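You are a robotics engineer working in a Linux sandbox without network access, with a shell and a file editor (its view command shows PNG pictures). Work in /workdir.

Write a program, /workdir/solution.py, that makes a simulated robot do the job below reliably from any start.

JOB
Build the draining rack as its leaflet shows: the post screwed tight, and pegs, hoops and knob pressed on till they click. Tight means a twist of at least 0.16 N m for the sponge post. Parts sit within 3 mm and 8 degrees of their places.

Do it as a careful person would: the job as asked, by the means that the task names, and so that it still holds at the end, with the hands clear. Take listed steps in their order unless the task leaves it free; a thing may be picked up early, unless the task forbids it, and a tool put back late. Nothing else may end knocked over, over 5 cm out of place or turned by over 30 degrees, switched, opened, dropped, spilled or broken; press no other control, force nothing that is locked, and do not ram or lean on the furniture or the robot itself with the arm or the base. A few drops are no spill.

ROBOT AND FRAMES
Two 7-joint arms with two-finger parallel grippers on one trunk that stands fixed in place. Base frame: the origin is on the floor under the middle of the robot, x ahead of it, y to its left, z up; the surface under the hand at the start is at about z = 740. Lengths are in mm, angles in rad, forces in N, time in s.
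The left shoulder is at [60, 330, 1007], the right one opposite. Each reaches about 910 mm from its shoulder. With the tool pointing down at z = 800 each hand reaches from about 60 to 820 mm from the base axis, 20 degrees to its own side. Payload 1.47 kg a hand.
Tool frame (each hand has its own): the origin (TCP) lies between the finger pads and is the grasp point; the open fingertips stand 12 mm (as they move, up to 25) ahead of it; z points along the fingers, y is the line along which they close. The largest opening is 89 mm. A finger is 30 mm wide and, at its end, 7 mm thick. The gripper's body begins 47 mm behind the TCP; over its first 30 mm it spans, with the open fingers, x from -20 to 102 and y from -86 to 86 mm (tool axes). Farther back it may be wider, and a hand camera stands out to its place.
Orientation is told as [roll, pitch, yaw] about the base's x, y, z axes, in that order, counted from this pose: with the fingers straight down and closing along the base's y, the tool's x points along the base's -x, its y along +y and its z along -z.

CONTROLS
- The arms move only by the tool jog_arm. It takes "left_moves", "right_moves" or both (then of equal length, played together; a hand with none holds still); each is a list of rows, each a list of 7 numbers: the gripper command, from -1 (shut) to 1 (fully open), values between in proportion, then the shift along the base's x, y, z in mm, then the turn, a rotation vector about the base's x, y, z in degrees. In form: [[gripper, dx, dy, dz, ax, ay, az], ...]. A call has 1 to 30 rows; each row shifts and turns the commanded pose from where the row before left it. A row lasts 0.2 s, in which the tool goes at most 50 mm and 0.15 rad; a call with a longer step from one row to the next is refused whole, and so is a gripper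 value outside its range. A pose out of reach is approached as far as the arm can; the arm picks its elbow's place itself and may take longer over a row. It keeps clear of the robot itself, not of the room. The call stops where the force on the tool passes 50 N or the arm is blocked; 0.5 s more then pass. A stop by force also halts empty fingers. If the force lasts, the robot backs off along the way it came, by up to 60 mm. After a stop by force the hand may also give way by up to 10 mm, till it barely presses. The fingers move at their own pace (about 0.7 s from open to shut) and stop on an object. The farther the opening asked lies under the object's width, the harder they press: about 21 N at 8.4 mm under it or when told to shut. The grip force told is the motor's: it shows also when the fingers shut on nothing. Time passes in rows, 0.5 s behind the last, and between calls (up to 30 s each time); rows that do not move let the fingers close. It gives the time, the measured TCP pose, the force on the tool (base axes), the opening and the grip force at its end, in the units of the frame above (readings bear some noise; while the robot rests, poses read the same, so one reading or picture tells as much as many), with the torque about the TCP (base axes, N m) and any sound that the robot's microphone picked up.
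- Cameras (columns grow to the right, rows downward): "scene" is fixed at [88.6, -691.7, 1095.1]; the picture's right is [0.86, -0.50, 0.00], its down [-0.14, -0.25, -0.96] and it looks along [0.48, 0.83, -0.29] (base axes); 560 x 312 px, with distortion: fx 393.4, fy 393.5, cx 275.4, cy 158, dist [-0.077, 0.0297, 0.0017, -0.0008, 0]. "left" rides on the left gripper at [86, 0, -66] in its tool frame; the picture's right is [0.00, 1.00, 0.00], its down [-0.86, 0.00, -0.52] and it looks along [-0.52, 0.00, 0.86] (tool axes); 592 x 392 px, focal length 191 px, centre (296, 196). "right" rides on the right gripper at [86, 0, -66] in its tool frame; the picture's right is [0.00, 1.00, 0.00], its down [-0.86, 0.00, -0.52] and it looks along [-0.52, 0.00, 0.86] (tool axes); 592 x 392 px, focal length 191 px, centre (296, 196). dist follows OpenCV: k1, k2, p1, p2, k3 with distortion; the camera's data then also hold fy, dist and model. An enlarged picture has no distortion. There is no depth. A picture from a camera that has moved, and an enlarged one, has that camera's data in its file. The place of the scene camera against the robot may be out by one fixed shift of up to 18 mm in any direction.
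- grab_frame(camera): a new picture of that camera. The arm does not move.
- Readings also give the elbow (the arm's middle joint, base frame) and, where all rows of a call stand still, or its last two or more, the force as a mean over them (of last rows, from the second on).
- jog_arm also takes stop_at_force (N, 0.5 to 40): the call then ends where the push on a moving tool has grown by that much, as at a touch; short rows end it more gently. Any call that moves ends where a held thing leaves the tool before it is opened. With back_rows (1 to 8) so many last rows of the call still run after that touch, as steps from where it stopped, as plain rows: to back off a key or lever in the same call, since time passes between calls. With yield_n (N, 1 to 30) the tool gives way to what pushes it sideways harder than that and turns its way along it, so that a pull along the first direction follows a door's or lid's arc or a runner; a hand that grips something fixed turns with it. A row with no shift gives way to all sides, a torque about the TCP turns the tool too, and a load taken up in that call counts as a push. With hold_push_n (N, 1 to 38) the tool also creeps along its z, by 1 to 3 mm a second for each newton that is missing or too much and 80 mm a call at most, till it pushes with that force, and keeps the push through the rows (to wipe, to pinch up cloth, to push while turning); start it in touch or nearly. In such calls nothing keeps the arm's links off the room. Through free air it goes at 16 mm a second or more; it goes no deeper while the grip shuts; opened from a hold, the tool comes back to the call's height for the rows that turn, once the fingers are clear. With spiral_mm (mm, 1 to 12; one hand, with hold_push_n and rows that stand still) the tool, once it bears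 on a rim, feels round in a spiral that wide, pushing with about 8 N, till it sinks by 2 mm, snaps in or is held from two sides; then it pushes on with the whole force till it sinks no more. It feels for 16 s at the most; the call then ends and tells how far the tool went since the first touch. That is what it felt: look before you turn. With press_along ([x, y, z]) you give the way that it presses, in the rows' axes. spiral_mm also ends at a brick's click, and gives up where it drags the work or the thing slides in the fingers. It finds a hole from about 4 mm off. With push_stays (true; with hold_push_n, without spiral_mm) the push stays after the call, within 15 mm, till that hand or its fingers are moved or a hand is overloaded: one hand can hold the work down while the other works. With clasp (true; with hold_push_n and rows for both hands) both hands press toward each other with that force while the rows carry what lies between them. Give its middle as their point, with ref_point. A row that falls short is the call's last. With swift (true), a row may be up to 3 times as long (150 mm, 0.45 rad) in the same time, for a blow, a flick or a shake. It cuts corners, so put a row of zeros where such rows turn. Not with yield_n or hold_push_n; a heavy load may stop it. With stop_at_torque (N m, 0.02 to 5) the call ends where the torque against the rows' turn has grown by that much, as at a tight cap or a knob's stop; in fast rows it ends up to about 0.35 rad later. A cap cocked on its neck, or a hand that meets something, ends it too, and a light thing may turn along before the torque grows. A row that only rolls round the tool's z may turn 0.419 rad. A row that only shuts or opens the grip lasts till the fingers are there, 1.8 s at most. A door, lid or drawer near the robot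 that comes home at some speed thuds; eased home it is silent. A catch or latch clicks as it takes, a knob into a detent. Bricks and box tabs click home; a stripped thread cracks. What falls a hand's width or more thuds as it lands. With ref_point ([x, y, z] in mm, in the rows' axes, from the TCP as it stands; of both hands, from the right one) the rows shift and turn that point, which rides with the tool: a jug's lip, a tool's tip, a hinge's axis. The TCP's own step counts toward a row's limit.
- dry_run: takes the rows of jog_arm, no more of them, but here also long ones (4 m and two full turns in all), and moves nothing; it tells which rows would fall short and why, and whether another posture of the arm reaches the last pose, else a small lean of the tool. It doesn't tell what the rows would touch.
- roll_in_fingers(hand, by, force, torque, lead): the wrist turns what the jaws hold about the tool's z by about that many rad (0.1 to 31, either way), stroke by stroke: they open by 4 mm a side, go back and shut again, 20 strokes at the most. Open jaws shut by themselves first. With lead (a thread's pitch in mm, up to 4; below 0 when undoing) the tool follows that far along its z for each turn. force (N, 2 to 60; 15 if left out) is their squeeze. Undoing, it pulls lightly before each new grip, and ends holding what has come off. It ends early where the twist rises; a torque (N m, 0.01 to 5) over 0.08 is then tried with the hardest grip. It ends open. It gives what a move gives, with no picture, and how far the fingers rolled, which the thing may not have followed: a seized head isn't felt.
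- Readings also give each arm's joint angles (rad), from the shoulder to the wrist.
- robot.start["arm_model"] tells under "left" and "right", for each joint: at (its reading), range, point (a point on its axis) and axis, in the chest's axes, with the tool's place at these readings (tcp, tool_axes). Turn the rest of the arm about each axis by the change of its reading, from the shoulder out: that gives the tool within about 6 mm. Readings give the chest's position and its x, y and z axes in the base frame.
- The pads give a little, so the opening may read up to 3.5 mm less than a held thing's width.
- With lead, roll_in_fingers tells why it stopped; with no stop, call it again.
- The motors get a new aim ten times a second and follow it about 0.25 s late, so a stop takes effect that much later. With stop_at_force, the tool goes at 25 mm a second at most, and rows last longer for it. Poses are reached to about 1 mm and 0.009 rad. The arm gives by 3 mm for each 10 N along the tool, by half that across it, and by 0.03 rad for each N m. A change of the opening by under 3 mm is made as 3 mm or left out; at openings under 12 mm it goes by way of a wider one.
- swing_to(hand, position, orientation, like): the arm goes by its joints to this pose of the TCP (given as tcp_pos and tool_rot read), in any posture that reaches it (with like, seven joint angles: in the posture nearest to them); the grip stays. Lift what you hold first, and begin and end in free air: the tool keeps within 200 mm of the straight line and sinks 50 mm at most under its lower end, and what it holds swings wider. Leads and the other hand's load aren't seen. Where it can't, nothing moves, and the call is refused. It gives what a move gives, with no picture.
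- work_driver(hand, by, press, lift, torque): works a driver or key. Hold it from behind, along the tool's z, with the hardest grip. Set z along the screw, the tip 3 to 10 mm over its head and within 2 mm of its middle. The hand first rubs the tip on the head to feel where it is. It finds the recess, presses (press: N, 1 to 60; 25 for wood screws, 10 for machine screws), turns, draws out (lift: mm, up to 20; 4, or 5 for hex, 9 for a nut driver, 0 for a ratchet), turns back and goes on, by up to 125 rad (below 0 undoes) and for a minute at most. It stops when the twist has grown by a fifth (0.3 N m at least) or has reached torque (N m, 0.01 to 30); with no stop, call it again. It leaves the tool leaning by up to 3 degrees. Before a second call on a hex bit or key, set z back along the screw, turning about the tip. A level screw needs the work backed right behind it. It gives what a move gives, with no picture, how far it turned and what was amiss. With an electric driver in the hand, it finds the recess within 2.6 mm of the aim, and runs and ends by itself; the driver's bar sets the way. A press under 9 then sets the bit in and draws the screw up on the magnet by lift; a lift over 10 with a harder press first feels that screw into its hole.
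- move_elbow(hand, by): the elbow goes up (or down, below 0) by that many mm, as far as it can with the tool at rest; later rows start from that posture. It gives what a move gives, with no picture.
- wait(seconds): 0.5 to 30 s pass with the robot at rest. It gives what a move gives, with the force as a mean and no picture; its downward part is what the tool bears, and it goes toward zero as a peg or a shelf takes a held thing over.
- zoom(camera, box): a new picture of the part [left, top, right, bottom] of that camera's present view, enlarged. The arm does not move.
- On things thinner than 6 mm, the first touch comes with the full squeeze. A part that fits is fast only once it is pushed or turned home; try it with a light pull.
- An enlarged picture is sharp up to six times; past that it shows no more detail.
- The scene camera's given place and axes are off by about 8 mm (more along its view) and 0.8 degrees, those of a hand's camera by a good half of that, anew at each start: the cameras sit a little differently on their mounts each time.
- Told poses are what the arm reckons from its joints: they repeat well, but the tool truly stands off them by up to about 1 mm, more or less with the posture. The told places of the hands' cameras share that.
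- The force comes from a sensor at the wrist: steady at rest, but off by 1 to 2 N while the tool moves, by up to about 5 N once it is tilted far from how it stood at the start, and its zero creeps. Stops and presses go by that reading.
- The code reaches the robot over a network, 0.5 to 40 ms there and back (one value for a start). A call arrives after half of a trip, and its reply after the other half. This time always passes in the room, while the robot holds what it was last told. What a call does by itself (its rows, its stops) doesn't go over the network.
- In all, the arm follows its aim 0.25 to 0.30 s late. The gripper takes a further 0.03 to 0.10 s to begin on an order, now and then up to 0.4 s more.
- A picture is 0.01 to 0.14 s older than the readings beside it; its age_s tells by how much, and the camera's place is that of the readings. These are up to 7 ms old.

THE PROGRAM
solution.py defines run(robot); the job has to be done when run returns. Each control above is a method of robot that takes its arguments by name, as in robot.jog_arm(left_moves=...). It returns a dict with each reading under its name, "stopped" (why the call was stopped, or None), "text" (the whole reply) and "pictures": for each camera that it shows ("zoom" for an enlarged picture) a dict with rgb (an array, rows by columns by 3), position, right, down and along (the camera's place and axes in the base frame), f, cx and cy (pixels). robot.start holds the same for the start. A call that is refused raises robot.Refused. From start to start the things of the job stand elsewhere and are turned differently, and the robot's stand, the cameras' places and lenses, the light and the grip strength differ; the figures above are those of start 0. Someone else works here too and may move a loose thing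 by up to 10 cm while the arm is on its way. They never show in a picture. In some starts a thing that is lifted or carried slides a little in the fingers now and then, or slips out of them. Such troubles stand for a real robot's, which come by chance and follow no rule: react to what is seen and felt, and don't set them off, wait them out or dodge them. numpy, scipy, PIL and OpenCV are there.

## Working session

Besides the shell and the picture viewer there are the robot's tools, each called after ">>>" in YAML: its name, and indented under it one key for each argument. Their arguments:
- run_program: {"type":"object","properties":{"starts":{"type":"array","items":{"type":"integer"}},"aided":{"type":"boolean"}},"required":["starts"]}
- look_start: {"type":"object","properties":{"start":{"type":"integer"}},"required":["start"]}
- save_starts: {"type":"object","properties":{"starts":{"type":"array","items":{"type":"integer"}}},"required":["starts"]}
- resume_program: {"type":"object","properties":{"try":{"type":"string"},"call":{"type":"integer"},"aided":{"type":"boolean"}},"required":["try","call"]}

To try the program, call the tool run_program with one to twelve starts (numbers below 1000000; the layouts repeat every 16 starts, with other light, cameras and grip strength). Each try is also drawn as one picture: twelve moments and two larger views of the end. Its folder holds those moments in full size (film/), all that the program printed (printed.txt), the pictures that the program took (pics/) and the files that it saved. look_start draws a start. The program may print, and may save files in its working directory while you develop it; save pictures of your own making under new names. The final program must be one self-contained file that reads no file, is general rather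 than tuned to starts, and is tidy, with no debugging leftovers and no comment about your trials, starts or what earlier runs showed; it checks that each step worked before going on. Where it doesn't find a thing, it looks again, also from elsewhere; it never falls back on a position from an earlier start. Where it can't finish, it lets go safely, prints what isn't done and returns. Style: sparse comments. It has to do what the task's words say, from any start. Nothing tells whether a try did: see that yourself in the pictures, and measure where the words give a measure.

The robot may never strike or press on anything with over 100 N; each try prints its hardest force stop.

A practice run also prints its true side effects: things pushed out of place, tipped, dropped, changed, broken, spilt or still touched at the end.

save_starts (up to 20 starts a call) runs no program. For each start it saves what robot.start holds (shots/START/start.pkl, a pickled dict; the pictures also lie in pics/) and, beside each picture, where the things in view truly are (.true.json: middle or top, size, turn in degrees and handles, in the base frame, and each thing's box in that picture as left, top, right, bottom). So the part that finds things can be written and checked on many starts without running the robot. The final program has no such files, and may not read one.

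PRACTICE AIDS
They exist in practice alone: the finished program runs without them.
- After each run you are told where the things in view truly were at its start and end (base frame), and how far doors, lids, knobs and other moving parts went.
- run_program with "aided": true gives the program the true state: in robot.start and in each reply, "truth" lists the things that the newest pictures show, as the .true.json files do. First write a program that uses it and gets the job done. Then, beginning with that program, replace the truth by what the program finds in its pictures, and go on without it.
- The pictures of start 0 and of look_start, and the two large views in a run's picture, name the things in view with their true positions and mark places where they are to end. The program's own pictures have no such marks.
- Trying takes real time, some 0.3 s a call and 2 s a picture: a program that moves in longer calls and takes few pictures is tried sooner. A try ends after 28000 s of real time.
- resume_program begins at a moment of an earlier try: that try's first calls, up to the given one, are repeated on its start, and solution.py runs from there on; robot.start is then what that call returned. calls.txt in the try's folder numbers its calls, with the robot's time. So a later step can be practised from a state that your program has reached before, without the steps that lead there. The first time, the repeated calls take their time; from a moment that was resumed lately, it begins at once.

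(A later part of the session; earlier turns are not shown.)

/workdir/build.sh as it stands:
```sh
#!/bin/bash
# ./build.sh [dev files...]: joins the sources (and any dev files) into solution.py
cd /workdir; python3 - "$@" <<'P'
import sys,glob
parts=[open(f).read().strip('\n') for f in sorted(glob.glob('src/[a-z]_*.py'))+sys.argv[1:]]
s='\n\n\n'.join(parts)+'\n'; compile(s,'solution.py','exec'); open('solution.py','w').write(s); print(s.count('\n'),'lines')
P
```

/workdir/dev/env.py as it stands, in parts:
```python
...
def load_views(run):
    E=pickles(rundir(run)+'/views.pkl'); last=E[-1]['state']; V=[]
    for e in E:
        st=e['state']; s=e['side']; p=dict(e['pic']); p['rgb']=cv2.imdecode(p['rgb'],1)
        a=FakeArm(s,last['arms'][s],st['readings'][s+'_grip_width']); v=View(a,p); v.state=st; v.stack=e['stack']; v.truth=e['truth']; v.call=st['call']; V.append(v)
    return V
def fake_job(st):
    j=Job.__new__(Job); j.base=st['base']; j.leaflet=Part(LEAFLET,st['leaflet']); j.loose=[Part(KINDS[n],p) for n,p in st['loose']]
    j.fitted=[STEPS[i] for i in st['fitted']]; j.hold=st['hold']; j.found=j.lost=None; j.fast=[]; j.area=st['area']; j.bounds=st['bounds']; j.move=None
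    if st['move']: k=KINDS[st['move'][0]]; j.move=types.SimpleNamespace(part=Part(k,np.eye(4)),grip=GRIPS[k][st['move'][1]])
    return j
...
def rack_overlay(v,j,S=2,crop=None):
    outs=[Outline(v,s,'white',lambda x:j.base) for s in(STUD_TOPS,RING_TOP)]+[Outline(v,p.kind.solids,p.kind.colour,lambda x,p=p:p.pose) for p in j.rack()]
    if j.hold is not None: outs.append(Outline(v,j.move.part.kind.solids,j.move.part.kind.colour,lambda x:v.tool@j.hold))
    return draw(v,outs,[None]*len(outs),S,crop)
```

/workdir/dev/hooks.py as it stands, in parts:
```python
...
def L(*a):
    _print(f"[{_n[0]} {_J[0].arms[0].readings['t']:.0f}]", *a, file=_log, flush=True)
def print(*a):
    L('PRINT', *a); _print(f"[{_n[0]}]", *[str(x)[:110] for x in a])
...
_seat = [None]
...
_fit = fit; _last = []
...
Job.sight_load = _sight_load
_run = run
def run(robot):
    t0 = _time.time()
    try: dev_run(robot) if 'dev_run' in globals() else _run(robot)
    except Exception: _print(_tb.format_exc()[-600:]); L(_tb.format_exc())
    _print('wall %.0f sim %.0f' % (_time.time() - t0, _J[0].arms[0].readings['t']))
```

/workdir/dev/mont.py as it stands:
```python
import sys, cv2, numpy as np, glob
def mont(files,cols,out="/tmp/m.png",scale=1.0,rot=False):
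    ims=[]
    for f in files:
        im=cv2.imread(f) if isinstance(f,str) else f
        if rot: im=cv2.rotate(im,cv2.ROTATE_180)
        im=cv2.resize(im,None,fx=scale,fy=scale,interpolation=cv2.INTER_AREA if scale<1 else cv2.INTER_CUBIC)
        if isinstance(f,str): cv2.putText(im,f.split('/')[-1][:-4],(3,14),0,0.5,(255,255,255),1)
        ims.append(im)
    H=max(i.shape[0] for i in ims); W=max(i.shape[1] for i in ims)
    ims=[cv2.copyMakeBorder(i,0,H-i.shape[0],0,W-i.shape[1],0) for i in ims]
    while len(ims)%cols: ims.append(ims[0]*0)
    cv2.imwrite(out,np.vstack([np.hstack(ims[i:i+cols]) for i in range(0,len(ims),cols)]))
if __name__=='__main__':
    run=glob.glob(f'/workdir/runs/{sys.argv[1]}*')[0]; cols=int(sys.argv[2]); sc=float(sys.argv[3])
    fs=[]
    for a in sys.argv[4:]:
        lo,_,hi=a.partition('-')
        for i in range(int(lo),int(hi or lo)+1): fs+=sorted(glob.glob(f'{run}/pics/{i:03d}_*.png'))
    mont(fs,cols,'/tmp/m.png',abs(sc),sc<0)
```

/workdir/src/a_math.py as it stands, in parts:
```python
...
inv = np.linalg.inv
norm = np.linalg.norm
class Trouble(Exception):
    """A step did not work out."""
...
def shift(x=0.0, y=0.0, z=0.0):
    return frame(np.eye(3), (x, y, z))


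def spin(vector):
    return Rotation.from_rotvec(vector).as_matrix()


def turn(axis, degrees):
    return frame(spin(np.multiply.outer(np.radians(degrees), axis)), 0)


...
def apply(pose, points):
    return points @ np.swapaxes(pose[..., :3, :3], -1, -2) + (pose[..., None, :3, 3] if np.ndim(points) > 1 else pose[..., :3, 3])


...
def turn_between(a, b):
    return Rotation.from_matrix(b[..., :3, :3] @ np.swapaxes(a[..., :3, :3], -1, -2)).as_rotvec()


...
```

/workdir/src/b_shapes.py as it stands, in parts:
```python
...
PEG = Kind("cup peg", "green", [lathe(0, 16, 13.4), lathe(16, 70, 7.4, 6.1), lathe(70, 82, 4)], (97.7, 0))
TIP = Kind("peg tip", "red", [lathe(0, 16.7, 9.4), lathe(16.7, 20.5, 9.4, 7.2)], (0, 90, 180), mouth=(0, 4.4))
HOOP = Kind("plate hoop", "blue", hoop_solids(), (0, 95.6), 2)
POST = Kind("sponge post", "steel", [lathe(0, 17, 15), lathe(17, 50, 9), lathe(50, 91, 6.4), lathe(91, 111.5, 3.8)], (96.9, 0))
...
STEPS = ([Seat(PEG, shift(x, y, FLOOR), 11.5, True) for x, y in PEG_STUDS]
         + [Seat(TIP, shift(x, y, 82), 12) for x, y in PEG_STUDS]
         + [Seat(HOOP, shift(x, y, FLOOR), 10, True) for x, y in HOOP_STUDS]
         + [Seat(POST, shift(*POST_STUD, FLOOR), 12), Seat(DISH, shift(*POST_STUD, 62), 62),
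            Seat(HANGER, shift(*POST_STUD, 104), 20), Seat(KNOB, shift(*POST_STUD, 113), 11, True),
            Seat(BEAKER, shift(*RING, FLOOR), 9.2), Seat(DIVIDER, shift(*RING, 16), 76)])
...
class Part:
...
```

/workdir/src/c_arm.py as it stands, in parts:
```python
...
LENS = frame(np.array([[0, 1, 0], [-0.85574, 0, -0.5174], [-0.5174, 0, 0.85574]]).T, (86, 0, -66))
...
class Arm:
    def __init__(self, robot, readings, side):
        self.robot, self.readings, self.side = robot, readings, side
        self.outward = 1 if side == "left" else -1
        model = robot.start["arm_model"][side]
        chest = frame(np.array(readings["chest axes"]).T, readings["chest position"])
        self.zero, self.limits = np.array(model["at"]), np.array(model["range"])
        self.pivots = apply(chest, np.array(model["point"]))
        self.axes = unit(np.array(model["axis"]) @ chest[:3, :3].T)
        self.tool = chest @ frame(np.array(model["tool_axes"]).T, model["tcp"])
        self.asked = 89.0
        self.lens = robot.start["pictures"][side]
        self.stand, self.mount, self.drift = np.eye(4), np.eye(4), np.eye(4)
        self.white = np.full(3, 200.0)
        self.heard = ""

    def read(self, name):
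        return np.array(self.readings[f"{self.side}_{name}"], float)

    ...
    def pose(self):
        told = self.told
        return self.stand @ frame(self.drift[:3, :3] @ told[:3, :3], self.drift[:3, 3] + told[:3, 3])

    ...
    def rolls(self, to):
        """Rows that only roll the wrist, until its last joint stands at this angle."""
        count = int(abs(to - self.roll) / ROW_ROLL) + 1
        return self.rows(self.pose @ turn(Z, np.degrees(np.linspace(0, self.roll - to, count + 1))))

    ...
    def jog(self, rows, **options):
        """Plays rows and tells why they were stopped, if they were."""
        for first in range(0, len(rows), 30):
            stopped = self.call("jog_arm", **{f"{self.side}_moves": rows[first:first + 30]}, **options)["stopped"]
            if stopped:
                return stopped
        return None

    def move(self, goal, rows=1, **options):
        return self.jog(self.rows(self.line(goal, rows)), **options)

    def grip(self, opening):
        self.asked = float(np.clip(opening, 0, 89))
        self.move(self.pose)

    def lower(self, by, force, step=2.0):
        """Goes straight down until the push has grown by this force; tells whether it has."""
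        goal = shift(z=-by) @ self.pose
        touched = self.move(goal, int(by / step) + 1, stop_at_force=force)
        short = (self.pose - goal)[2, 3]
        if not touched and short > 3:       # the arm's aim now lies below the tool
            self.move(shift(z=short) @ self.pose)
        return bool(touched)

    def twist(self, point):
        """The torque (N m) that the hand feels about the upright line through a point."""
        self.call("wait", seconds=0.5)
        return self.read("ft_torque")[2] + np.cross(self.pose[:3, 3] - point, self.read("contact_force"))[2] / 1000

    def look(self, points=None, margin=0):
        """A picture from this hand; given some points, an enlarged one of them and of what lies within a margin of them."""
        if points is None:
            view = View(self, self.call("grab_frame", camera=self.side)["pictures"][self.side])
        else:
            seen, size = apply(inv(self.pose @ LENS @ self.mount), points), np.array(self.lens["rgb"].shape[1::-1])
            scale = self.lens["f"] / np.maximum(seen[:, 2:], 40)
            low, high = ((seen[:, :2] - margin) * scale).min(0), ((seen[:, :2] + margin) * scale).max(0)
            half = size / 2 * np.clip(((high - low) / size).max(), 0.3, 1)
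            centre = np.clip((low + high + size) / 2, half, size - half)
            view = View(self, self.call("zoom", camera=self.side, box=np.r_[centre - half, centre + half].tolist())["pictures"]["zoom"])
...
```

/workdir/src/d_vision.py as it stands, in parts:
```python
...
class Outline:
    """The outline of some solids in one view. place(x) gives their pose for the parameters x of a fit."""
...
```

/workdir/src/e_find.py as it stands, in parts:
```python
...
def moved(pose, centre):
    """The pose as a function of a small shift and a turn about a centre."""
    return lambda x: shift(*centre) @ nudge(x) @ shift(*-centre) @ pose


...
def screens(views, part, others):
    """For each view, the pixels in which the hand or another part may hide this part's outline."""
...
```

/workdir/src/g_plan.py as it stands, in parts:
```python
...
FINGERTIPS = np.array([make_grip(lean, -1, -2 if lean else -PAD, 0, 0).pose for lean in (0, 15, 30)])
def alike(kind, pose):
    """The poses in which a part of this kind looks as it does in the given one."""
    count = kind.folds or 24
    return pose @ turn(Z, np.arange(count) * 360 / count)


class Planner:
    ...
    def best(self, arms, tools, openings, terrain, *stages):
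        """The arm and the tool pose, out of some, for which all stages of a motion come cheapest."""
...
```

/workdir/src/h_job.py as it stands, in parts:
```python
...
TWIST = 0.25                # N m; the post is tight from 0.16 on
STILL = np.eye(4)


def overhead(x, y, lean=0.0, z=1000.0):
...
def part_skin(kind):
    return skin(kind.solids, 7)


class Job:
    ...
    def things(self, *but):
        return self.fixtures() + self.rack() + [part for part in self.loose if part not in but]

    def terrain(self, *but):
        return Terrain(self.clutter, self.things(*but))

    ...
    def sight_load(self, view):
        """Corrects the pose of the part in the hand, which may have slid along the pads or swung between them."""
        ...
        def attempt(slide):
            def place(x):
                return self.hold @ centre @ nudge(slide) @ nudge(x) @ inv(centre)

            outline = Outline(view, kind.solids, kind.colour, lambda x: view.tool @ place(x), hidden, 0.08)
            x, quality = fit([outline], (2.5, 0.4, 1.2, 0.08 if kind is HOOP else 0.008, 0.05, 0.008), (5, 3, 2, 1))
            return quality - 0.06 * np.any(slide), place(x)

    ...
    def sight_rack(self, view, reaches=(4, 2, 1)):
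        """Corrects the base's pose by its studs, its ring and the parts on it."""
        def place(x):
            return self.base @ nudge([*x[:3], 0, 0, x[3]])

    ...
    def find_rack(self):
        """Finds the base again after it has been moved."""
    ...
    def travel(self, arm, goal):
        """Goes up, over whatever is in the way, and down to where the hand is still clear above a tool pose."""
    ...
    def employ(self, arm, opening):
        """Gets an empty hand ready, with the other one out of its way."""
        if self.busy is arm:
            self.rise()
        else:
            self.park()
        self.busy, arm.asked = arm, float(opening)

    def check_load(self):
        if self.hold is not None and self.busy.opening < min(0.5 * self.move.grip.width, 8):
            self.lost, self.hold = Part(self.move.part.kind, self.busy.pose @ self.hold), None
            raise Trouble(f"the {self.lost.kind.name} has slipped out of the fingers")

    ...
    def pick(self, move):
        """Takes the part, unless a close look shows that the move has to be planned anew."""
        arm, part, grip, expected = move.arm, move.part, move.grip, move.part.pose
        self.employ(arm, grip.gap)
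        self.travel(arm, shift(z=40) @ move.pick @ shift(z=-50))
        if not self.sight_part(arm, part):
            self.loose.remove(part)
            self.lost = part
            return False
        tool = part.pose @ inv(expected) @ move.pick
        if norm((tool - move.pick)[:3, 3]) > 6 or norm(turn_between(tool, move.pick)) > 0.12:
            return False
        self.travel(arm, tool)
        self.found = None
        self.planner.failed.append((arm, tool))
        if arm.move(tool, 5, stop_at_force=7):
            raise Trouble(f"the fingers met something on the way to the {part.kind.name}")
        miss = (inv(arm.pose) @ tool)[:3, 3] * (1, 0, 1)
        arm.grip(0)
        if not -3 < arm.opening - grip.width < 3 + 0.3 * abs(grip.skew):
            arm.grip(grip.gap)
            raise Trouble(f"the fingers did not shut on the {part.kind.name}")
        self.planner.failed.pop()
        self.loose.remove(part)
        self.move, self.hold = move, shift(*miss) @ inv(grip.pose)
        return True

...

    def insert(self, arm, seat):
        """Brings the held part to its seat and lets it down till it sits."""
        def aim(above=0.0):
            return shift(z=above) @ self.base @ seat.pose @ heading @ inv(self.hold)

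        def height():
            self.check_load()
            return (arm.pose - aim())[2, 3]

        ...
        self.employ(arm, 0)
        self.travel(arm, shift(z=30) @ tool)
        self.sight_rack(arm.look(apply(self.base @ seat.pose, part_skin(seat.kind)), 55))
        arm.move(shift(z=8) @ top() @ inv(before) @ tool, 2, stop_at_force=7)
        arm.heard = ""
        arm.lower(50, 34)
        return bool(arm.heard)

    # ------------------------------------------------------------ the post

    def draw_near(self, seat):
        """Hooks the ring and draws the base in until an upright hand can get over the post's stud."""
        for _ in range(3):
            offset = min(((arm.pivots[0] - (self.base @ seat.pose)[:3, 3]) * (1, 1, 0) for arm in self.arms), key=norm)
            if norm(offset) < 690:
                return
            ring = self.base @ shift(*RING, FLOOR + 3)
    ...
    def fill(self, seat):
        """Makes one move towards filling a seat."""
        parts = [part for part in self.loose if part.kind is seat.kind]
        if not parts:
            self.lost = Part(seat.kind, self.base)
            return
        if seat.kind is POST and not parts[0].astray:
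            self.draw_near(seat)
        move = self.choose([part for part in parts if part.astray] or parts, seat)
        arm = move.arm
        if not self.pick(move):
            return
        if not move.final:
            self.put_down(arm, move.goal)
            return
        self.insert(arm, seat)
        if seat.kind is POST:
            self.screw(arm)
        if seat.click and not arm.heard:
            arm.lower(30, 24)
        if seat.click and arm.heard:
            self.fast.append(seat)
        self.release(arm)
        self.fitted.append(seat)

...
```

View /tmp/m.png

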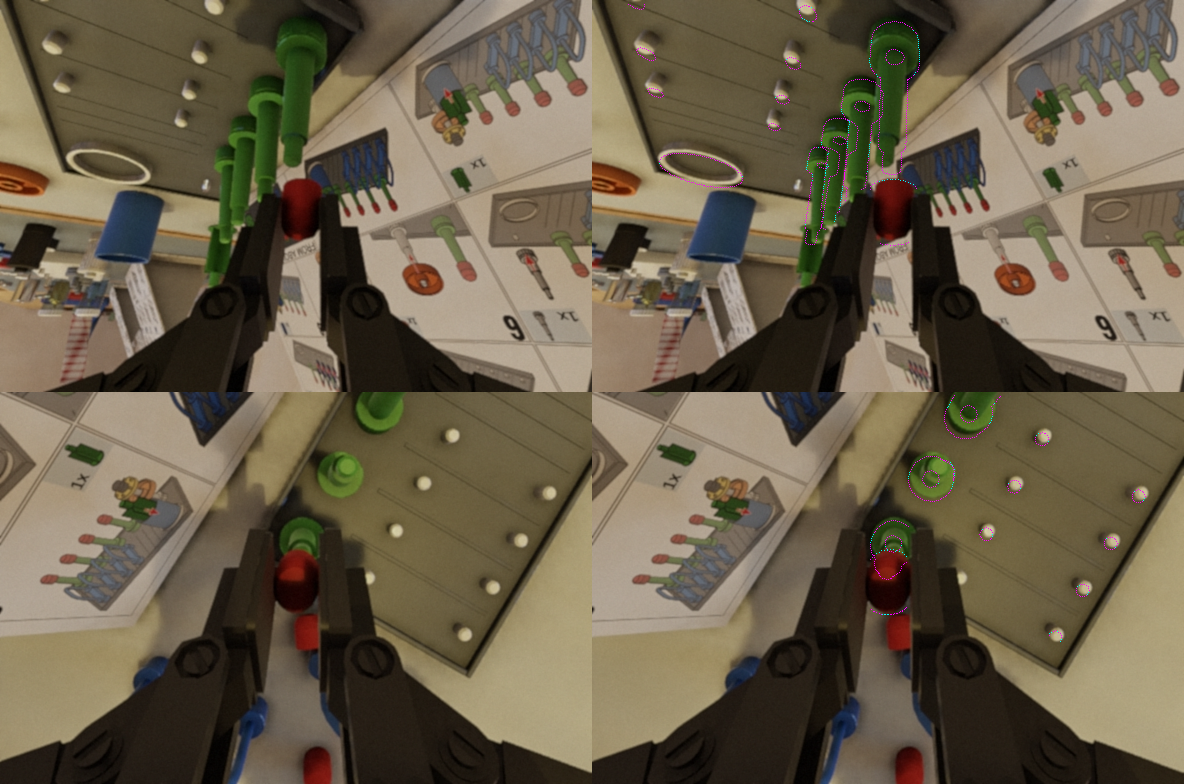

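```bash
cd /workdir && python3 dev/mkres.py 018_start18 19 0 && cat > dev/x1.py <<'E'
def _insert(self, arm, seat):
    def aim(above=0.0):
        return shift(z=above) @ self.base @ seat.pose @ heading @ inv(self.hold)
    heading = inv(self.base @ seat.pose) @ self.move.goal
    hover = seat.entry + 10
    self.travel(arm, aim(hover))
    for k in range(2):
        arm.move(aim(hover - 5 * k), stop_at_force=7)
        view = arm.look(np.vstack([apply(pose, part_skin(seat.kind)) for pose in (arm.pose @ self.hold, self.base @ seat.pose)]), 95)
        self.sight_load(view); self.sight_rack(view)
    def rel():
        d = (arm.pose @ self.hold)[:3, 3] - (self.base @ seat.pose)[:3, 3]
        return d
    for off in [(0,0),(1.2,0),(-1.2,0),(0,1.2),(0,-1.2),(2.5,0),(-2.5,0),(0,2.5),(0,-2.5),(4,0),(0,4),(0,0)]:
        arm.move(shift(z=16 - rel()[2]) @ arm.pose)
        for h in (16, 14): arm.move(shift(*off) @ aim(h))
        f0 = arm.read('contact_force'); L('OFF', off, rel())
        for k in range(12):
            arm.jog([[arm.asked / 44.5 - 1, 0, 0, -1.5, 0, 0, 0]])
            f = arm.read('contact_force') - f0
            L('     ', rel(), f, 'tilt', np.degrees((arm.pose @ self.hold)[:2, 2]))
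            if f[2] > 6 or rel()[2] < 3: break
        arm.jog([[arm.asked / 44.5 - 1, 0, 0, 1.5 * (k + 1), 0, 0, 0]])
    view = arm.look(np.vstack([apply(pose, part_skin(seat.kind)) for pose in (arm.pose @ self.hold, self.base @ seat.pose)]), 95)
    self.sight_load(view); self.sight_rack(view)
    raise SystemError
Job.insert = _insert
E
./build.sh dev/hooks.py dev/res.py dev/x1.py
```

```text
018_start18 call 19 step 0
1729 lines
```

>>> resume_program:
  try: "018_start18"
  call: 19

```text
start 18: the program ran to its end; ended at 161 s after 163 calls; force stops 0; side effects: dr peg0 is still touched; picture: runs/019_start18/film.png
truly, at the start (base frame, mm): draining rack base middle [687.0, -112.0, 752.0], turned -87.0 degrees; peg tip middle [548.0, 149.0, 750.0], turned -41.0 degrees; peg tip middle [645.0, 131.0, 750.0], turned 73.0 degrees; peg tip middle [484.0, 94.0, 750.0], turned 40.0 degrees; peg tip middle [591.0, 191.0, 750.0], turned 1.0 degrees; cutlery beaker middle [686.0, -332.0, 780.0], turned -86.0 degrees; cutlery divider middle [819.0, -404.0, 788.0], turned 55.0 degrees; sponge dish middle [560.0, -329.0, 747.0], turned 162.0 degrees; brush hanger middle [473.0, -316.0, 747.0], turned 72.0 degrees; plate hoop middle [785.0, 256.0, 779.0], turned -78.0 degrees; plate hoop middle [689.0, 191.0, 779.0], turned -82.0 degrees; plate hoop middle [735.0, 131.0, 779.0], turned -80.0 degrees; plate hoop middle [647.0, 64.0, 779.0], turned -84.0 degrees; cup peg middle [449.0, 264.0, 750.0], turned 178.0 degrees; cup peg middle [526.0, 5.0, 750.0], turned 176.0 degrees; cup peg middle [534.0, -141.0, 750.0], turned -100.0 degrees
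truly, at the end (base frame, mm): draining rack base middle [685.0, -112.0, 752.0], turned -87.0 degrees; peg tip middle [548.0, 149.0, 750.0], turned -41.0 degrees; peg tip middle [645.0, 131.0, 750.0], turned 73.0 degrees; peg tip middle [484.0, 94.0, 750.0], turned 40.0 degrees; peg tip middle [591.0, 191.0, 750.0], turned 1.0 degrees; cutlery beaker middle [686.0, -332.0, 780.0], turned -86.0 degrees; cutlery divider middle [819.0, -404.0, 788.0], turned 55.0 degrees; sponge dish middle [560.0, -329.0, 747.0], turned 162.0 degrees; brush hanger middle [473.0, -316.0, 747.0], turned 72.0 degrees; plate hoop middle [785.0, 256.0, 779.0], turned -78.0 degrees; plate hoop middle [689.0, 191.0, 779.0], turned -82.0 degrees; plate hoop middle [735.0, 131.0, 779.0], turned -80.0 degrees; plate hoop middle [647.0, 64.0, 779.0], turned -84.0 degrees; cup peg middle [737.0, 6.0, 811.0], turned -136.0 degrees; cup peg middle [526.0, 5.0, 750.0], turned 176.0 degrees; cup peg middle [534.0, -141.0, 750.0], turned -100.0 degrees
v_run(robot) if 'dev_run' in globals() else _run(robot)
         ~~~~~~~^^^^^^^
  File "solution.py", line 1698, in dev_run
    for seat in STEPS[S['step']:0+1]: j.do(seat)
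                                      ~~~~^^^^^^
  File "solution.py", line 1615, in g
    r = f(self, *a, **k)
  File "solution.py", line 1563, in do
    self.fill(seat)
    ~~~~~~~~~^^^^^^
  File "solution.py", line 1615, in g
    r = f(self, *a, **k)
  File "solution.py", line 1543, in fill
    self.insert(arm, seat)
    ~~~~~~~~~~~^^^^^^^^^^^
  File "solution.py", line 1728, in _insert
    raise SystemError
SystemError

wall 279 sim 161
```

```bash
cd /workdir && cut -c1-110 runs/019_start18/log.txt | sed 's/^\[[0-9 ]*\]//; s/  */ /g' | head -150
```

```text
 STEP 0 cup peg
 MOVE cup peg [454.4 267.8 754.4] left lean 65+ skew 0 cost 3.6 final
 sight_part q 0.69 n 177 [-2.6 -1.7 -1. ]
 l 5 stop_at_f=7 [442.2 255.7 771.3] F [0. 0.1 0. ] w 27.5 
 grip 0 13.5 28.2 [442.1 255.7 771.2] [ 0.3 -0.1 -0.3]
 l 1 stop_at_f=7 [718.7 -5.3 820.5] F [-0.2 0. -0.3] w 13.5 
 sight_load q 0.77/0.81 [ 1.5 -0.1 -0.2] [ 0.1 -1.6 0. ]
 sight_rack q 0.00 n 0 [0. 0. 0. 0.]
 l 1 stop_at_f=7 [718.2 -6.7 817.5] F [-0.1 0.1 -0.4] w 13.5 
 sight_load q 0.71/0.83 [ 2.1 0.2 -4.3] [-0.1 2.2 -0. ]
 sight_rack q 0.75 n 12 [-1.5 0.2 0. -0. ]
 OFF (0, 0) [-0.6 -0.7 14.4]
 [-0.5 -0.3 12. ] [-0.1 -0.2 0.2] tilt [-0.1 0. ]
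 [-0.3 -0.3 11. ] [-0.1 -0.1 0. ] tilt [-0.1 0. ]
 [-0.4 -0.4 9.5] [-0.2 -0.1 -0.2] tilt [-0.1 0. ]
 [-0.6 -0.3 8.1] [-0.1 0. -0.1] tilt [-0.1 0. ]
 [-0.2 -0.2 6.4] [ 0. 0.2 -0.1] tilt [-0.1 0. ]
 [-0.3 -0.2 5.6] [-0.3 0.2 0.8] tilt [-0.1 0. ]
 [-0.3 -0.1 4.7] [-0.9 0.5 2.6] tilt [-0.2 0. ]
 [-0.4 -0.2 4. ] [-1.1 0.6 4. ] tilt [-0.3 -0.1]
 [-0.2 -0.3 3.6] [-1.7 0.8 5. ] tilt [-0.4 -0.1]
 [-0.3 -0.4 2.9] [-2.2 1. 6.2] tilt [-0.4 -0.1]
 OFF (1.2, 0) [ 1.2 0. 14.3]
 [ 1.2 0.3 12.8] [ 0.2 -0.1 -0.4] tilt [0. 0.]
 [ 1.1 0.5 10.4] [ 0. 0.2 -0.2] tilt [0. 0.]
 [1.2 0.3 9.5] [ 0.2 0.1 -0.1] tilt [0. 0.]
 [1.2 0.3 8.6] [ 0.2 0. -0.2] tilt [0. 0.]
 [1.1 0.2 6.6] [-0.6 0. 1.1] tilt [0. 0.]
 [0.9 0.2 6.5] [-1.2 0.4 3.2] tilt [-0.1 -0.1]
 [1. 0.2 6.4] [-1.9 0.7 4.6] tilt [-0.1 -0.2]
 [1.8 0.4 6.3] [-2.1 0.9 7.3] tilt [-0.3 -0.2]
 OFF (-1.2, 0) [-1.5 -0.3 14. ]
 [-1.4 -0.4 11.5] [-0.1 0. 0.1] tilt [ 0. -0.]
 [-1.5 -0.4 10.4] [-0.1 -0.3 0.2] tilt [ 0. -0.]
 [-1.3 -0.3 9. ] [ 0. -0.1 0.2] tilt [ 0. -0.]
 [-1.4 -0.2 6.8] [ 0. -0.3 0.7] tilt [ 0. -0.]
 [-1.1 -0.1 6.5] [ 0.5 -0.3 1.6] tilt [-0.1 -0. ]
 [-0.5 0.2 5.1] [ 1.2 -0.4 2. ] tilt [-0.2 -0.1]
 [-0.6 -0. 4.4] [-0.1 0. 3.2] tilt [-0.2 -0.1]
 [-0.6 0.3 3.9] [-1. 0.2 4.6] tilt [-0.2 -0.1]
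 [-0.5 -0. 3.3] [-1.7 0.9 5.6] tilt [-0.2 -0.2]
 [-0.7 0.1 1.2] [-1. 0.6 4.7] tilt [-0.2 -0.2]
 OFF (0, 1.2) [-0.6 0.7 13.9]
 [-0.7 0.9 11.7] [-0.1 0. 0. ] tilt [ 0. -0.]
 [-0.6 0.8 10.8] [-0.2 -0.1 -0.1] tilt [ 0. -0.]
 [-0.6 0.8 8.7] [ 0. 0.3 -0.1] tilt [ 0. -0.]
 [-0.6 0.9 7.6] [0. 0.1 0. ] tilt [ 0. -0.]
 [-0.3 0.9 6.6] [ 0. 0.2 -0.1] tilt [ 0. -0.]
 [-0.4 0.6 6.2] [-1.4 0.4 2.7] tilt [-0.1 -0.1]
 [-0.9 1. 4.3] [-1.6 0.7 2.9] tilt [-0. -0.2]
 [-0.7 0.9 3.8] [-1.7 0.7 4.2] tilt [-0.1 -0.2]
 [-0.3 1. 3.3] [-2.2 1. 5.2] tilt [-0.1 -0.3]
 [-0.3 1.1 1.4] [-2.3 0.3 5.6] tilt [-0.1 -0.2]
 OFF (0, -1.2) [-0.3 -1.2 14.2]
 [-0.1 -1.3 12.9] [-0.4 -0.5 0. ] tilt [0. 0.]
 [-0.1 -1.4 11.2] [-0.2 -0.1 0.2] tilt [0. 0.]
 [-0.1 -1.3 9.6] [-0.1 -0.3 -0.1] tilt [0. 0.]
 [-0.1 -1.3 8.5] [ 0. 0. -0.2] tilt [0. 0.]
 [ 0.2 -1.2 7.3] [-0.4 -0.3 0.8] tilt [-0.1 -0.1]
 [ 0.3 -1.2 7.2] [-1.2 0.2 3.2] tilt [-0.2 -0.2]
 [ 0.4 -1.3 7.2] [-1.7 0.4 4.2] tilt [-0.2 -0.2]
 [ 0.9 -1.4 7.2] [-2.3 0.8 6.7] tilt [-0.3 -0.2]
 OFF (2.5, 0) [ 2.3 0. 13.8]
 [ 2.3 0.1 12.7] [ 0. -0.2 -0.1] tilt [ 0. -0.]
 [ 2.2 0. 11.6] [-0.1 -0.3 -0.3] tilt [ 0. -0.]
 [2.1 0. 9.9] [-0.1 -0.3 0.1] tilt [ 0. -0.]
 [2.2 0.1 8.6] [-0.1 -0.2 -0.1] tilt [ 0. -0.]
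 [2.4 0.1 7.1] [-0.6 -0.1 0.7] tilt [-0.1 -0.1]
 [ 2.5 -0. 7. ] [-1.2 0.3 3.1] tilt [-0.1 -0.1]
 [ 2.9 -0.1 7. ] [-1.5 0.4 4.2] tilt [-0.2 -0.1]
 [ 3.5 -0.2 7.1] [-2.2 0.9 6.8] tilt [-0.3 -0.2]
 OFF (-2.5, 0) [-2.1 -0. 13.6]
 [-1.9 -0.2 12.6] [0.3 0.1 0.5] tilt [-0.4 0.2]
 [-1.8 -0.1 11.4] [ 0.2 -0.1 0.1] tilt [-0.4 0.2]
 [-1.9 -0.1 9.1] [0.1 0. 0. ] tilt [-0.4 0.2]
 [-1.9 0.1 7.9] [ 0.4 0. -0.1] tilt [-0.4 0.2]
 [-1.9 0. 7.1] [ 0.4 -0.3 -0.1] tilt [-0.4 0.2]
 [-1.3 1.1 5.6] [0.4 1.1 1.1] tilt [-0.6 -0. ]
 [-1.4 0.7 4.5] [0.6 1.8 2.9] tilt [-0.6 -0. ]
 [-1.4 0.7 4.1] [-0.2 2.4 3.7] tilt [-0.6 -0.1]
 [-1.3 1.1 3.4] [-0.8 2.5 4.9] tilt [-0.7 -0.2]
 [-1.3 0.8 3. ] [-1. 2.8 5.8] tilt [-0.7 -0.2]
 [-1.7 0.6 0.7] [-1.3 2.7 6.1] tilt [-0.7 -0.2]
 OFF (0, 2.5) [-0.2 2.6 13.9]
 [-0.4 2.5 12. ] [-0.1 0.1 0.2] tilt [0.4 0.2]
 [-0.2 2.6 10.4] [0.1 0. 0.2] tilt [0.4 0.2]
 [-0.3 2.4 9.2] [-0.1 -0.1 -0.2] tilt [0.4 0.2]
 [-0.2 2.4 7.5] [-0.2 0.2 0.2] tilt [0.4 0.2]
 [-0.1 2.3 7.5] [-0.4 0.3 2.1] tilt [0.4 0.2]
 [0.1 2.2 7.5] [-1.1 0.7 4.8] tilt [0.1 0.2]
 [0.3 2.2 7.6] [-0.3 0.3 5.8] tilt [-0.2 0.1]
 [0.8 2.4 7.5] [-1.4 1.1 6.9] tilt [-0.1 0. ]
 OFF (0, -2.5) [ 0.9 -2.9 14.6]
 [ 0.6 -2.8 12.5] [ 0.2 0. -0.2] tilt [0.2 0.2]
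 [ 0.6 -2.9 11.5] [ 0.2 -0.1 -0.1] tilt [0.2 0.2]
 [ 0.7 -3.1 9.9] [ 0.5 -0.4 -0.1] tilt [0.2 0.2]
 [ 0.6 -3.1 8.5] [ 0.2 -0.1 -0.1] tilt [0.2 0.2]
 [ 1. -3. 7.2] [0.1 0. 0.7] tilt [0.1 0.2]
 [ 1. -3. 7.3] [-0.8 0.4 3.3] tilt [0.1 0.1]
 [ 1.2 -3.1 7.2] [-1.2 0.3 4.5] tilt [-0. 0.1]
 [ 1.1 -3. 7.3] [-0.8 0.5 6.4] tilt [-0.2 0.1]
 OFF (4, 0) [ 4.4 -0.3 14.5]
 [ 4. -0.4 12.3] [0. 0.1 0. ] tilt [0.2 0.3]
 [ 4.4 0. 11.1] [0.1 0.1 0. ] tilt [0.2 0.2]
 [ 4.3 -0.2 9.9] [ 0. -0.1 0.2] tilt [0.2 0.2]
 [4.4 0. 7.9] [-0.1 0. -0.1] tilt [0.2 0.2]
 [ 4.5 -0.4 7.3] [-0.2 -0.1 0.3] tilt [0.2 0.3]
 [ 4.6 -0.4 7.3] [-1. 0.4 2.8] tilt [0.1 0.2]
 [ 5.2 -0.2 7.3] [-1.4 0.6 5.7] tilt [-0.3 0.1]
 [ 5.4 -0.1 7.2] [-0.9 0.1 6.1] tilt [-0.4 0.1]
 OFF (0, 4) [-0.1 4. 13.9]
 [-0.2 4. 11.9] [-0.1 0.2 0.1] tilt [ 0.2 -0.5]
 [-0.2 4.2 10.7] [ 0.1 -0.1 0.2] tilt [ 0.2 -0.5]
 [-0.1 4.1 9.6] [-0.1 -0.2 0.1] tilt [ 0.2 -0.5]
 [-0.2 4.1 8.3] [-0.2 -0.2 0.3] tilt [ 0.2 -0.5]
 [-0.1 4.1 7.1] [-0.6 0.3 2.1] tilt [ 0. -0.5]
 [-0.1 4.2 7.1] [-1.3 0.5 4.2] tilt [ 0. -0.6]
 [0.3 4. 7.1] [-2.2 0.9 6.3] tilt [-0.1 -0.5]
 OFF (0, 0) [ 0.3 -0.1 14.5]
 [ 0.4 -0. 13.4] [0. 0. 0.1] tilt [-0.1 0.2]
 [ 0.4 -0. 11.5] [-0.1 0. 0.1] tilt [-0.1 0.2]
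 [ 0.7 -0.1 10.4] [-0.2 -0.3 0. ] tilt [-0.1 0.2]
 [ 0.5 -0.1 8.4] [-0.1 -0.3 -0.1] tilt [-0.1 0.2]
 [ 0.4 -0. 7.2] [-0.2 -0.2 0.1] tilt [-0.1 0.2]
 [ 0.6 -0.1 7. ] [-0.7 0.1 1.7] tilt [-0.1 0.2]
 [ 0.7 -0. 7.1] [-1.7 0.2 4.8] tilt [-0.3 0. ]
 [ 0.9 -0.1 7. ] [-2.1 0.6 6.2] tilt [-0.3 0. ]
 sight_load q 0.85/0.85 [ 0.1 -0. -0. ] [ 0.1 0.4 -0. ]
 sight_rack q 0.64 n 7 [ 0. -2. -0. 0.2]
 Traceback (most recent call last):
 File "solution.py", line 1676, in run
 try: dev_run(robot) if 'dev_run' in globals() else _run(robot)
 ~~~~~~~^^^^^^^
 File "solution.py", line 1698, in dev_run
 for seat in STEPS[S['step']:0+1]: j.do(seat)
 ~~~~^^^^^^
 File "solution.py", line 1615, in g
 r = f(self, *a, **k)
 File "solution.py", line 1563, in do
 self.fill(seat)
 ~~~~~~~~~^^^^^^
 File "solution.py", line 1615, in g
 r = f(self, *a, **k)
 File "solution.py", line 1543, in fill
 self.insert(arm, seat)
 ~~~~~~~~~~~^^^^^^^^^^^
 File "solution.py", line 1728, in _insert
 raise SystemError
SystemError
```

```bash
cd /workdir && cat > /tmp/a.py <<'E'
exec(open('/workdir/dev/env.py').read())
V=load_views('019_start18'); ims=[]
for v in V[1:3]:
    j=fake_job(v.state); ims.append(cv2.resize(v.rgb[...,::-1],None,fx=1.3,fy=1.3)); j.hold=V[2].state['hold'] if v is V[1] else V[3].state['hold']; ims.append(cv2.resize(rack_overlay(v,j,2),None,fx=.65,fy=.65,interpolation=cv2.INTER_AREA)); print(v.f)
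mont(ims,2)
E
python3 /tmp/a.py
```

```text
191.3
191.3
```

View /tmp/m.png

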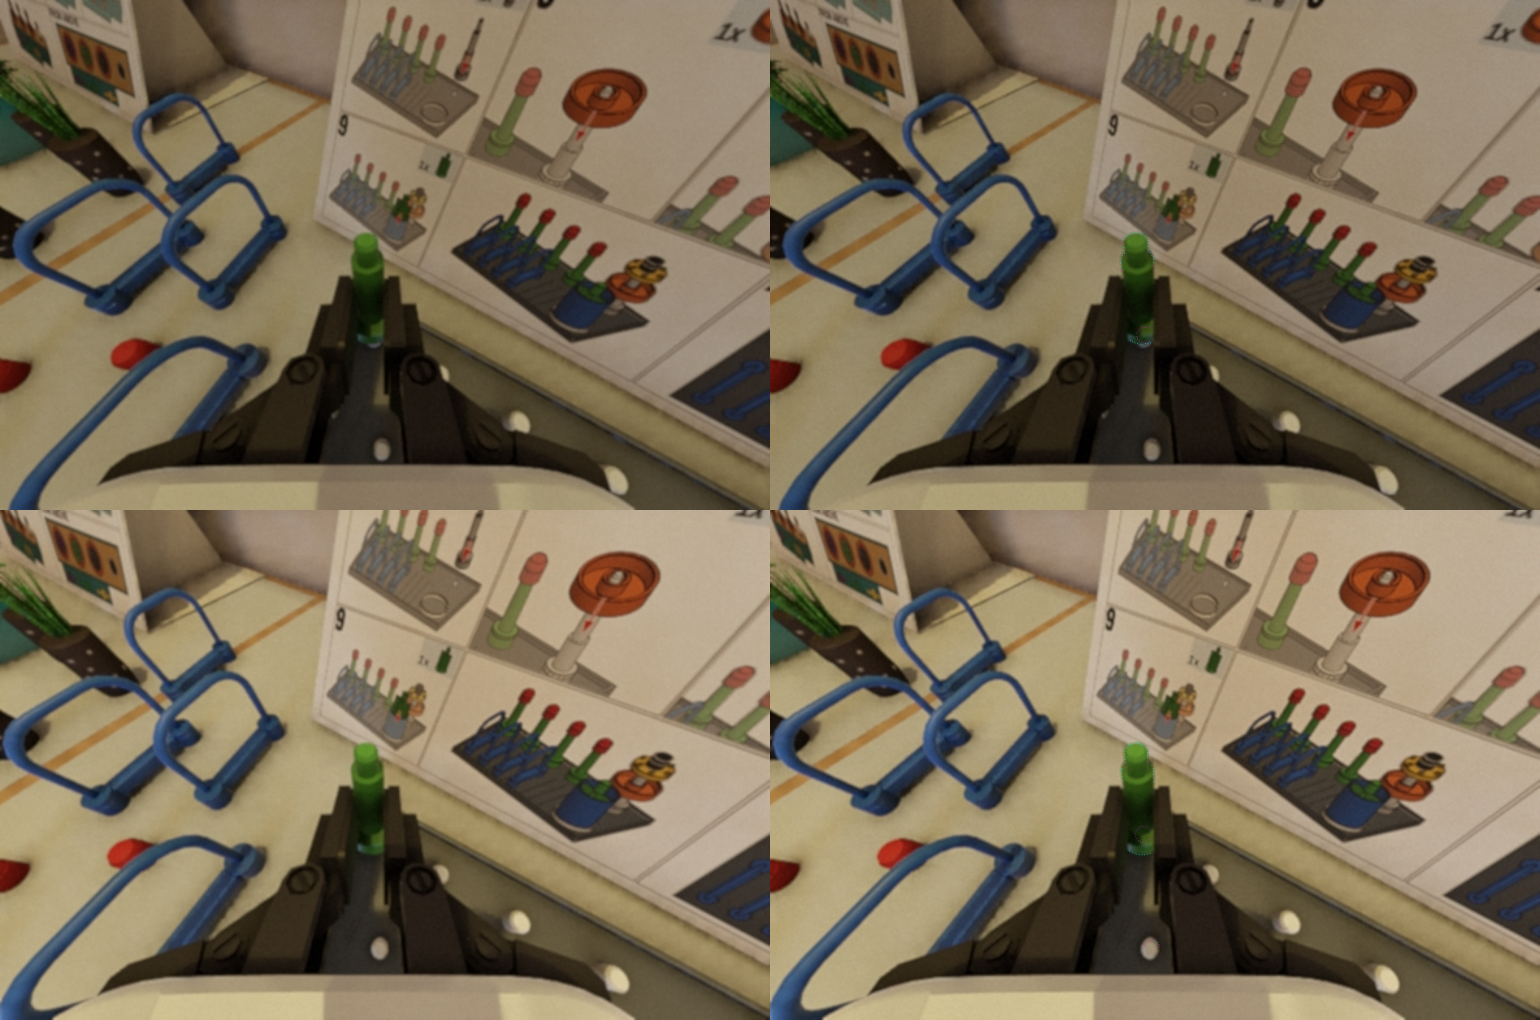

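```bash
cd /workdir && python3 - <<'E'
import re
p='src/c_arm.py'; s=open(p).read()
old=s[s.index('    def lower(self'):s.index('    def twist(self')]
new='''    def lower(self, by, force, step=2.0):
        """Goes straight down until the push has grown by this force; tells whether it has."""
        goal, self.idle = shift(z=-by) @ self.pose, self.read("contact_force")
        touched = self.move(goal, int(by / step) + 1, stop_at_force=force)
        short = (self.pose - goal)[2, 3]
        if not touched and short > 3:       # the arm's aim now lies below the tool
            self.move(shift(z=short) @ self.pose)
        return bool(touched)

    def bear(self, force, depth):
        """Pushes down step by step, giving way to the sides, up to a force, a depth or a click; then eases off."""
        start, sent, self.heard = self.pose, np.zeros(6), ""
        for _ in range(int(force + depth) // 2 + 4):
            excess = self.read("contact_force") - self.idle - (force + 1) * Z
            if self.heard or excess[2] > -1 or (start - self.pose)[2, 3] > depth:
                break
            step = np.r_[np.clip(excess * (0.35, 0.35, 0.8), -2.5, 2.5), np.degrees(turn_between(self.pose, start))]
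            if self.jog([[self.asked / 44.5 - 1, *step.tolist()]]):
                return
            sent += step
        gone = np.r_[(self.pose - start)[:3, 3], np.degrees(turn_between(start, self.pose))]
        self.jog([[self.asked / 44.5 - 1, *((gone - sent) / 2).tolist()]] * 2)

'''
s=s.replace(old,new).replace('''        self.heard = ""

    def read''','''        self.idle = np.zeros(3)         # the force that was read before the last touch
        self.heard = ""

    def read''')
open(p,'w').write(s)

p='src/h_job.py'; s=open(p).read()
old=s[s.index('    def insert(self'):s.index('    # ------------------------------------------------------------ the post')]
new='''    def peek(self, arm, tool, seat):
        """Sights the rack from where a hand that is turned like this has a seat in the middle of its picture."""
        spot = apply(self.base @ seat.pose, seat.entry * Z)
        self.travel(arm, shift(*(spot - apply(tool @ LENS, 190 * Z))) @ tool)
        return self.sight_rack(arm.look(spot[None], 80))

    def insert(self, arm, seat):
        """Brings the held part to its seat and feels its way in."""
        def aim(above=0.0):
            return shift(z=above) @ self.base @ seat.pose @ heading @ inv(self.hold)

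        def height():
            self.check_load()
            return (arm.pose - aim())[2, 3]

        heading = inv(self.base @ seat.pose) @ self.move.goal
        sunk = 8.5 if seat.kind is POST else 6.5
        if seat.kind is POST:
            self.travel(arm, aim(seat.entry + 10))
            before = arm.pose
            arm.jog(arm.rolls(2.6))
            heading = heading @ turn(Z, np.degrees(turn_between(before, arm.pose)[2]))
        for pokes in (7, 7, len(POKES)):
            if not self.peek(arm, aim(), seat):
                self.find_rack()
                self.planner.best([arm], aim(1), (self.move.grip.width, self.move.grip.gap), self.terrain(), STILL)
            self.travel(arm, aim(seat.entry + 10))
            arm.move(aim(seat.entry + 10), stop_at_force=7)
            self.check_load()
            self.sight_load(arm.look(apply(arm.pose @ self.hold, part_skin(seat.kind)), 15))
            for offset in POKES[:pokes]:
                for above in (6, 4):
                    arm.move(offset @ aim(seat.entry + above))
                arm.lower(seat.entry + 7, 2.5)
                if height() > 2:
                    arm.bear(8, height())
                if height() <= sunk:
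                    return
                arm.move(shift(z=seat.entry + 6 - height()) @ arm.pose)
        self.planner.failed.append((arm, aim()))
        raise Trouble(f"the {seat.kind.name} does not go onto its seat")

    def press(self, seat):
        """Presses a part home with the shut fingertips; tells whether it clicked."""
        def top():
            return self.base @ seat.pose @ shift(z=seat.kind.height)

        before = top()
        arm, tool = self.planner.best(self.arms, alike(PEG, before)[:, None] @ FINGERTIPS, (0,), self.terrain(), shift(z=12))
        self.employ(arm, 0)
        self.travel(arm, shift(z=30) @ tool)
        self.sight_rack(arm.look(apply(self.base @ seat.pose, part_skin(seat.kind)), 55))
        arm.move(shift(z=8) @ top() @ inv(before) @ tool, 2, stop_at_force=7)
        arm.lower(14, 2.5)
        arm.bear(34, 12)
        return bool(arm.heard)

'''
s=s.replace(old,new)
s=s.replace('''        if seat.click and not arm.heard:
            arm.lower(30, 24)
''','''        if seat.click and not arm.heard:
            arm.bear(26, 10)
''')
s=s.replace('''STILL = np.eye(4)
''','''STILL = np.eye(4)
POKES = [STILL] + [shift(*radius * spin(Z * angle)[0]) for radius, count in ((1.9, 6), (3.6, 12)) for angle in np.arange(count) * 2 * np.pi / count]
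''')
s=s.replace("return quality - 0.06 * np.any(slide), place(x)","return quality - 0.2 * np.any(slide), place(x)")
s=s.replace('''        arm.grip(0)
        if not -3 <''','''        arm.grip(grip.width - 1.5 if part.kind is TIP else 0)
        if not -3 <''')
open(p,'w').write(s)

p='dev/hooks.py'; s=open(p).read()
s=s.replace('''_run = run
''','''def _rel(arm):
    j = _J[0]; seat = _seat[0]
    if j.hold is None or j.base is None: return arm.pose[:3, 3]
    p = arm.pose @ j.hold; return np.r_[(p - j.base @ seat.pose)[:3, 3], np.degrees(p[:2, 2])]
_bear = Arm.bear; _jog = Arm.jog; _trace = []
def bear(arm, force, depth):
    a = _rel(arm); _trace[:] = [1]; _bear(arm, force, depth)
    L('    bear', force, a, '->', _rel(arm), 'F', arm.read('contact_force') - arm.idle, arm.heard); L('       ', *_trace[1:]); _trace.clear()
def jog(arm, rows, **k):
    r = _jog(arm, rows, **k)
    if _trace: f = arm.read('contact_force') - arm.idle; _trace.append('%.1f:%.0f(%.1f)' % (_rel(arm)[2] % 100, f[2], norm(f[:2])))
    return r
Arm.bear, Arm.jog = bear, jog
_sr = Job.sight_rack
def _sight_rack(j, view, *a):
    r = _sr(j, view, *a); seat = _seat[0]
    if _sys._getframe(1).f_code.co_name == 'sits' and seat.kind in (PEG, HOOP):
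        part = Part(seat.kind, j.base @ seat.pose); others = [o for o in j.things() if norm((o.middle - part.middle)[:2]) > 3]
        x, q = _fit([Outline(view, seat.kind.solids, seat.kind.colour, moved(part.pose, part.pose[:3, 3]), screens([view], part, others)[0])], (.3, .3, 1, .05, .05, 0), (5, 3, 2, 1))
        L('   TILT q %.2f' % q, x[:3], np.degrees([x[4], -x[3]]))
    return r
Job.sight_rack = _sight_rack
_run = run
''')
s=s.replace("_print(_tb.format_exc()[-600:])","_print(_tb.format_exc()[-250:])")
open(p,'w').write(s)
E
cat > dev/only.py <<'E'
del STEPS[8:]
E
./build.sh dev/hooks.py dev/only.py
```

```text
1721 lines
```

>>> run_program:
  starts: [18,20]

```text
start 18: the program ran to its end; ended at 423 s after 325 calls; force stops 0; side effects: none; picture: runs/020_start18/film.png
truly, at the start (base frame, mm): draining rack base middle [687.0, -112.0, 752.0], turned -87.0 degrees; peg tip middle [548.0, 149.0, 750.0], turned -41.0 degrees; peg tip middle [645.0, 131.0, 750.0], turned 73.0 degrees; peg tip middle [484.0, 94.0, 750.0], turned 40.0 degrees; peg tip middle [591.0, 191.0, 750.0], turned 1.0 degrees; cutlery beaker middle [686.0, -332.0, 780.0], turned -86.0 degrees; cutlery divider middle [819.0, -404.0, 788.0], turned 55.0 degrees; sponge dish middle [560.0, -329.0, 747.0], turned 162.0 degrees; brush hanger middle [473.0, -316.0, 747.0], turned 72.0 degrees; plate hoop middle [785.0, 256.0, 779.0], turned -78.0 degrees; plate hoop middle [689.0, 191.0, 779.0], turned -82.0 degrees; plate hoop middle [735.0, 131.0, 779.0], turned -80.0 degrees; plate hoop middle [647.0, 64.0, 779.0], turned -84.0 degrees; cup peg middle [449.0, 264.0, 750.0], turned 178.0 degrees; cup peg middle [526.0, 5.0, 750.0], turned 176.0 degrees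; cup peg middle [534.0, -141.0, 750.0], turned -100.0 degrees
truly, at the end (base frame, mm): draining rack base middle [687.0, -112.0, 752.0], turned -87.0 degrees; peg tip middle [742.0, -86.0, 833.0], turned 76.0 degrees; peg tip middle [744.0, -132.0, 833.0], turned 151.0 degrees; peg tip middle [737.0, 7.0, 833.0], turned -167.0 degrees; peg tip middle [740.0, -40.0, 833.0], turned 71.0 degrees; cutlery beaker middle [686.0, -332.0, 780.0], turned -86.0 degrees; cutlery divider middle [819.0, -404.0, 788.0], turned 55.0 degrees; sponge dish middle [560.0, -329.0, 747.0], turned 162.0 degrees; brush hanger middle [473.0, -316.0, 747.0], turned 72.0 degrees; plate hoop middle [785.0, 256.0, 779.0], turned -78.0 degrees; plate hoop middle [689.0, 191.0, 779.0], turned -82.0 degrees; plate hoop middle [735.0, 131.0, 779.0], turned -80.0 degrees; plate hoop middle [647.0, 64.0, 779.0], turned -84.0 degrees; cup peg middle [737.0, 7.0, 793.0], turned -138.0 degrees; cup peg middle [739.0, -40.0, 793.0], turned -152.0 degrees; cup peg middle [741.0, -86.0, 793.0], turned -152.0 degrees
[176] peg tip: the left hand did not get through (stopped in row 2 (left hand): the held thing left the tool; the co
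[196] found peg tip [485.5  94.3 746.1] [-0.6  0.3 10. ] True
[251] found peg tip [737.3 -37.1 834.9] [-4.9  7.1  5.1] True
[251] NOT SITTING peg tip
[324] The rack is built.
wall 781 sim 423

start 20: the program ran to its end; ended at 308 s after 271 calls; force stops 0; side effects: none; picture: runs/020_start20/film.png
truly, at the start (base frame, mm): draining rack base middle [663.0, 52.0, 752.0], turned -91.0 degrees; peg tip middle [476.0, 333.0, 750.0], turned -84.0 degrees; peg tip middle [490.0, 295.0, 750.0], turned -85.0 degrees; peg tip middle [537.0, 182.0, 750.0], turned -70.0 degrees; peg tip middle [540.0, 126.0, 750.0], turned 163.0 degrees; cutlery beaker middle [587.0, -174.0, 780.0], turned -17.0 degrees; cutlery divider middle [824.0, -227.0, 788.0], turned 155.0 degrees; sponge dish middle [477.0, 35.0, 747.0], turned -127.0 degrees; brush hanger middle [500.0, -116.0, 747.0], turned 91.0 degrees; plate hoop middle [725.0, 369.0, 779.0], turned -94.0 degrees; plate hoop middle [703.0, 327.0, 779.0], turned -91.0 degrees; plate hoop middle [587.0, 229.0, 779.0], turned -84.0 degrees; plate hoop middle [709.0, 262.0, 779.0], turned -89.0 degrees; cup peg middle [565.0, 318.0, 750.0], turned -19.0 degrees; cup peg middle [548.0, 397.0, 750.0], turned 140.0 degrees; cup peg middle [453.0, 164.0, 750.0], turned -98.0 degrees
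truly, at the end (base frame, mm): draining rack base middle [663.0, 52.0, 752.0], turned -91.0 degrees; peg tip middle [719.0, 76.0, 833.0], turned -55.0 degrees; peg tip middle [720.0, 121.0, 833.0], turned -14.0 degrees; peg tip middle [564.0, 136.0, 749.0], turned -148.0 degrees; peg tip middle [721.0, 167.0, 833.0], turned 163.0 degrees; cutlery beaker middle [587.0, -174.0, 780.0], turned -17.0 degrees; cutlery divider middle [824.0, -227.0, 788.0], turned 155.0 degrees; sponge dish middle [477.0, 35.0, 747.0], turned -127.0 degrees; brush hanger middle [500.0, -116.0, 747.0], turned 91.0 degrees; plate hoop middle [725.0, 369.0, 779.0], turned -94.0 degrees; plate hoop middle [703.0, 327.0, 779.0], turned -91.0 degrees; plate hoop middle [587.0, 229.0, 779.0], turned -84.0 degrees; plate hoop middle [709.0, 262.0, 779.0], turned -89.0 degrees; cup peg middle [719.0, 75.0, 793.0], turned -138.0 degrees; cup peg middle [719.0, 29.0, 793.0], turned -161.0 degrees; cup peg middle [721.0, 167.0, 793.0], turned -149.0 degrees
[208] peg tip: the left hand did not get through (stopped in row 5 (left hand): the held thing left the tool; the co
[228] found peg tip [565.1 132.9 749.4] [-5.2  8.6  0. ] False
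[271] peg tip: no peg tip is within reach
[271] peg tip: no peg tip is within reach
[271] peg tip: no peg tip is within reach
[271] peg tip: no peg tip is within reach
[271] peg tip: no peg tip is within reach
[271] peg tip: no peg tip is within reach
[271] Stopped: the peg tip could not be fitted. Not done: peg tip
wall 635 sim 308
```

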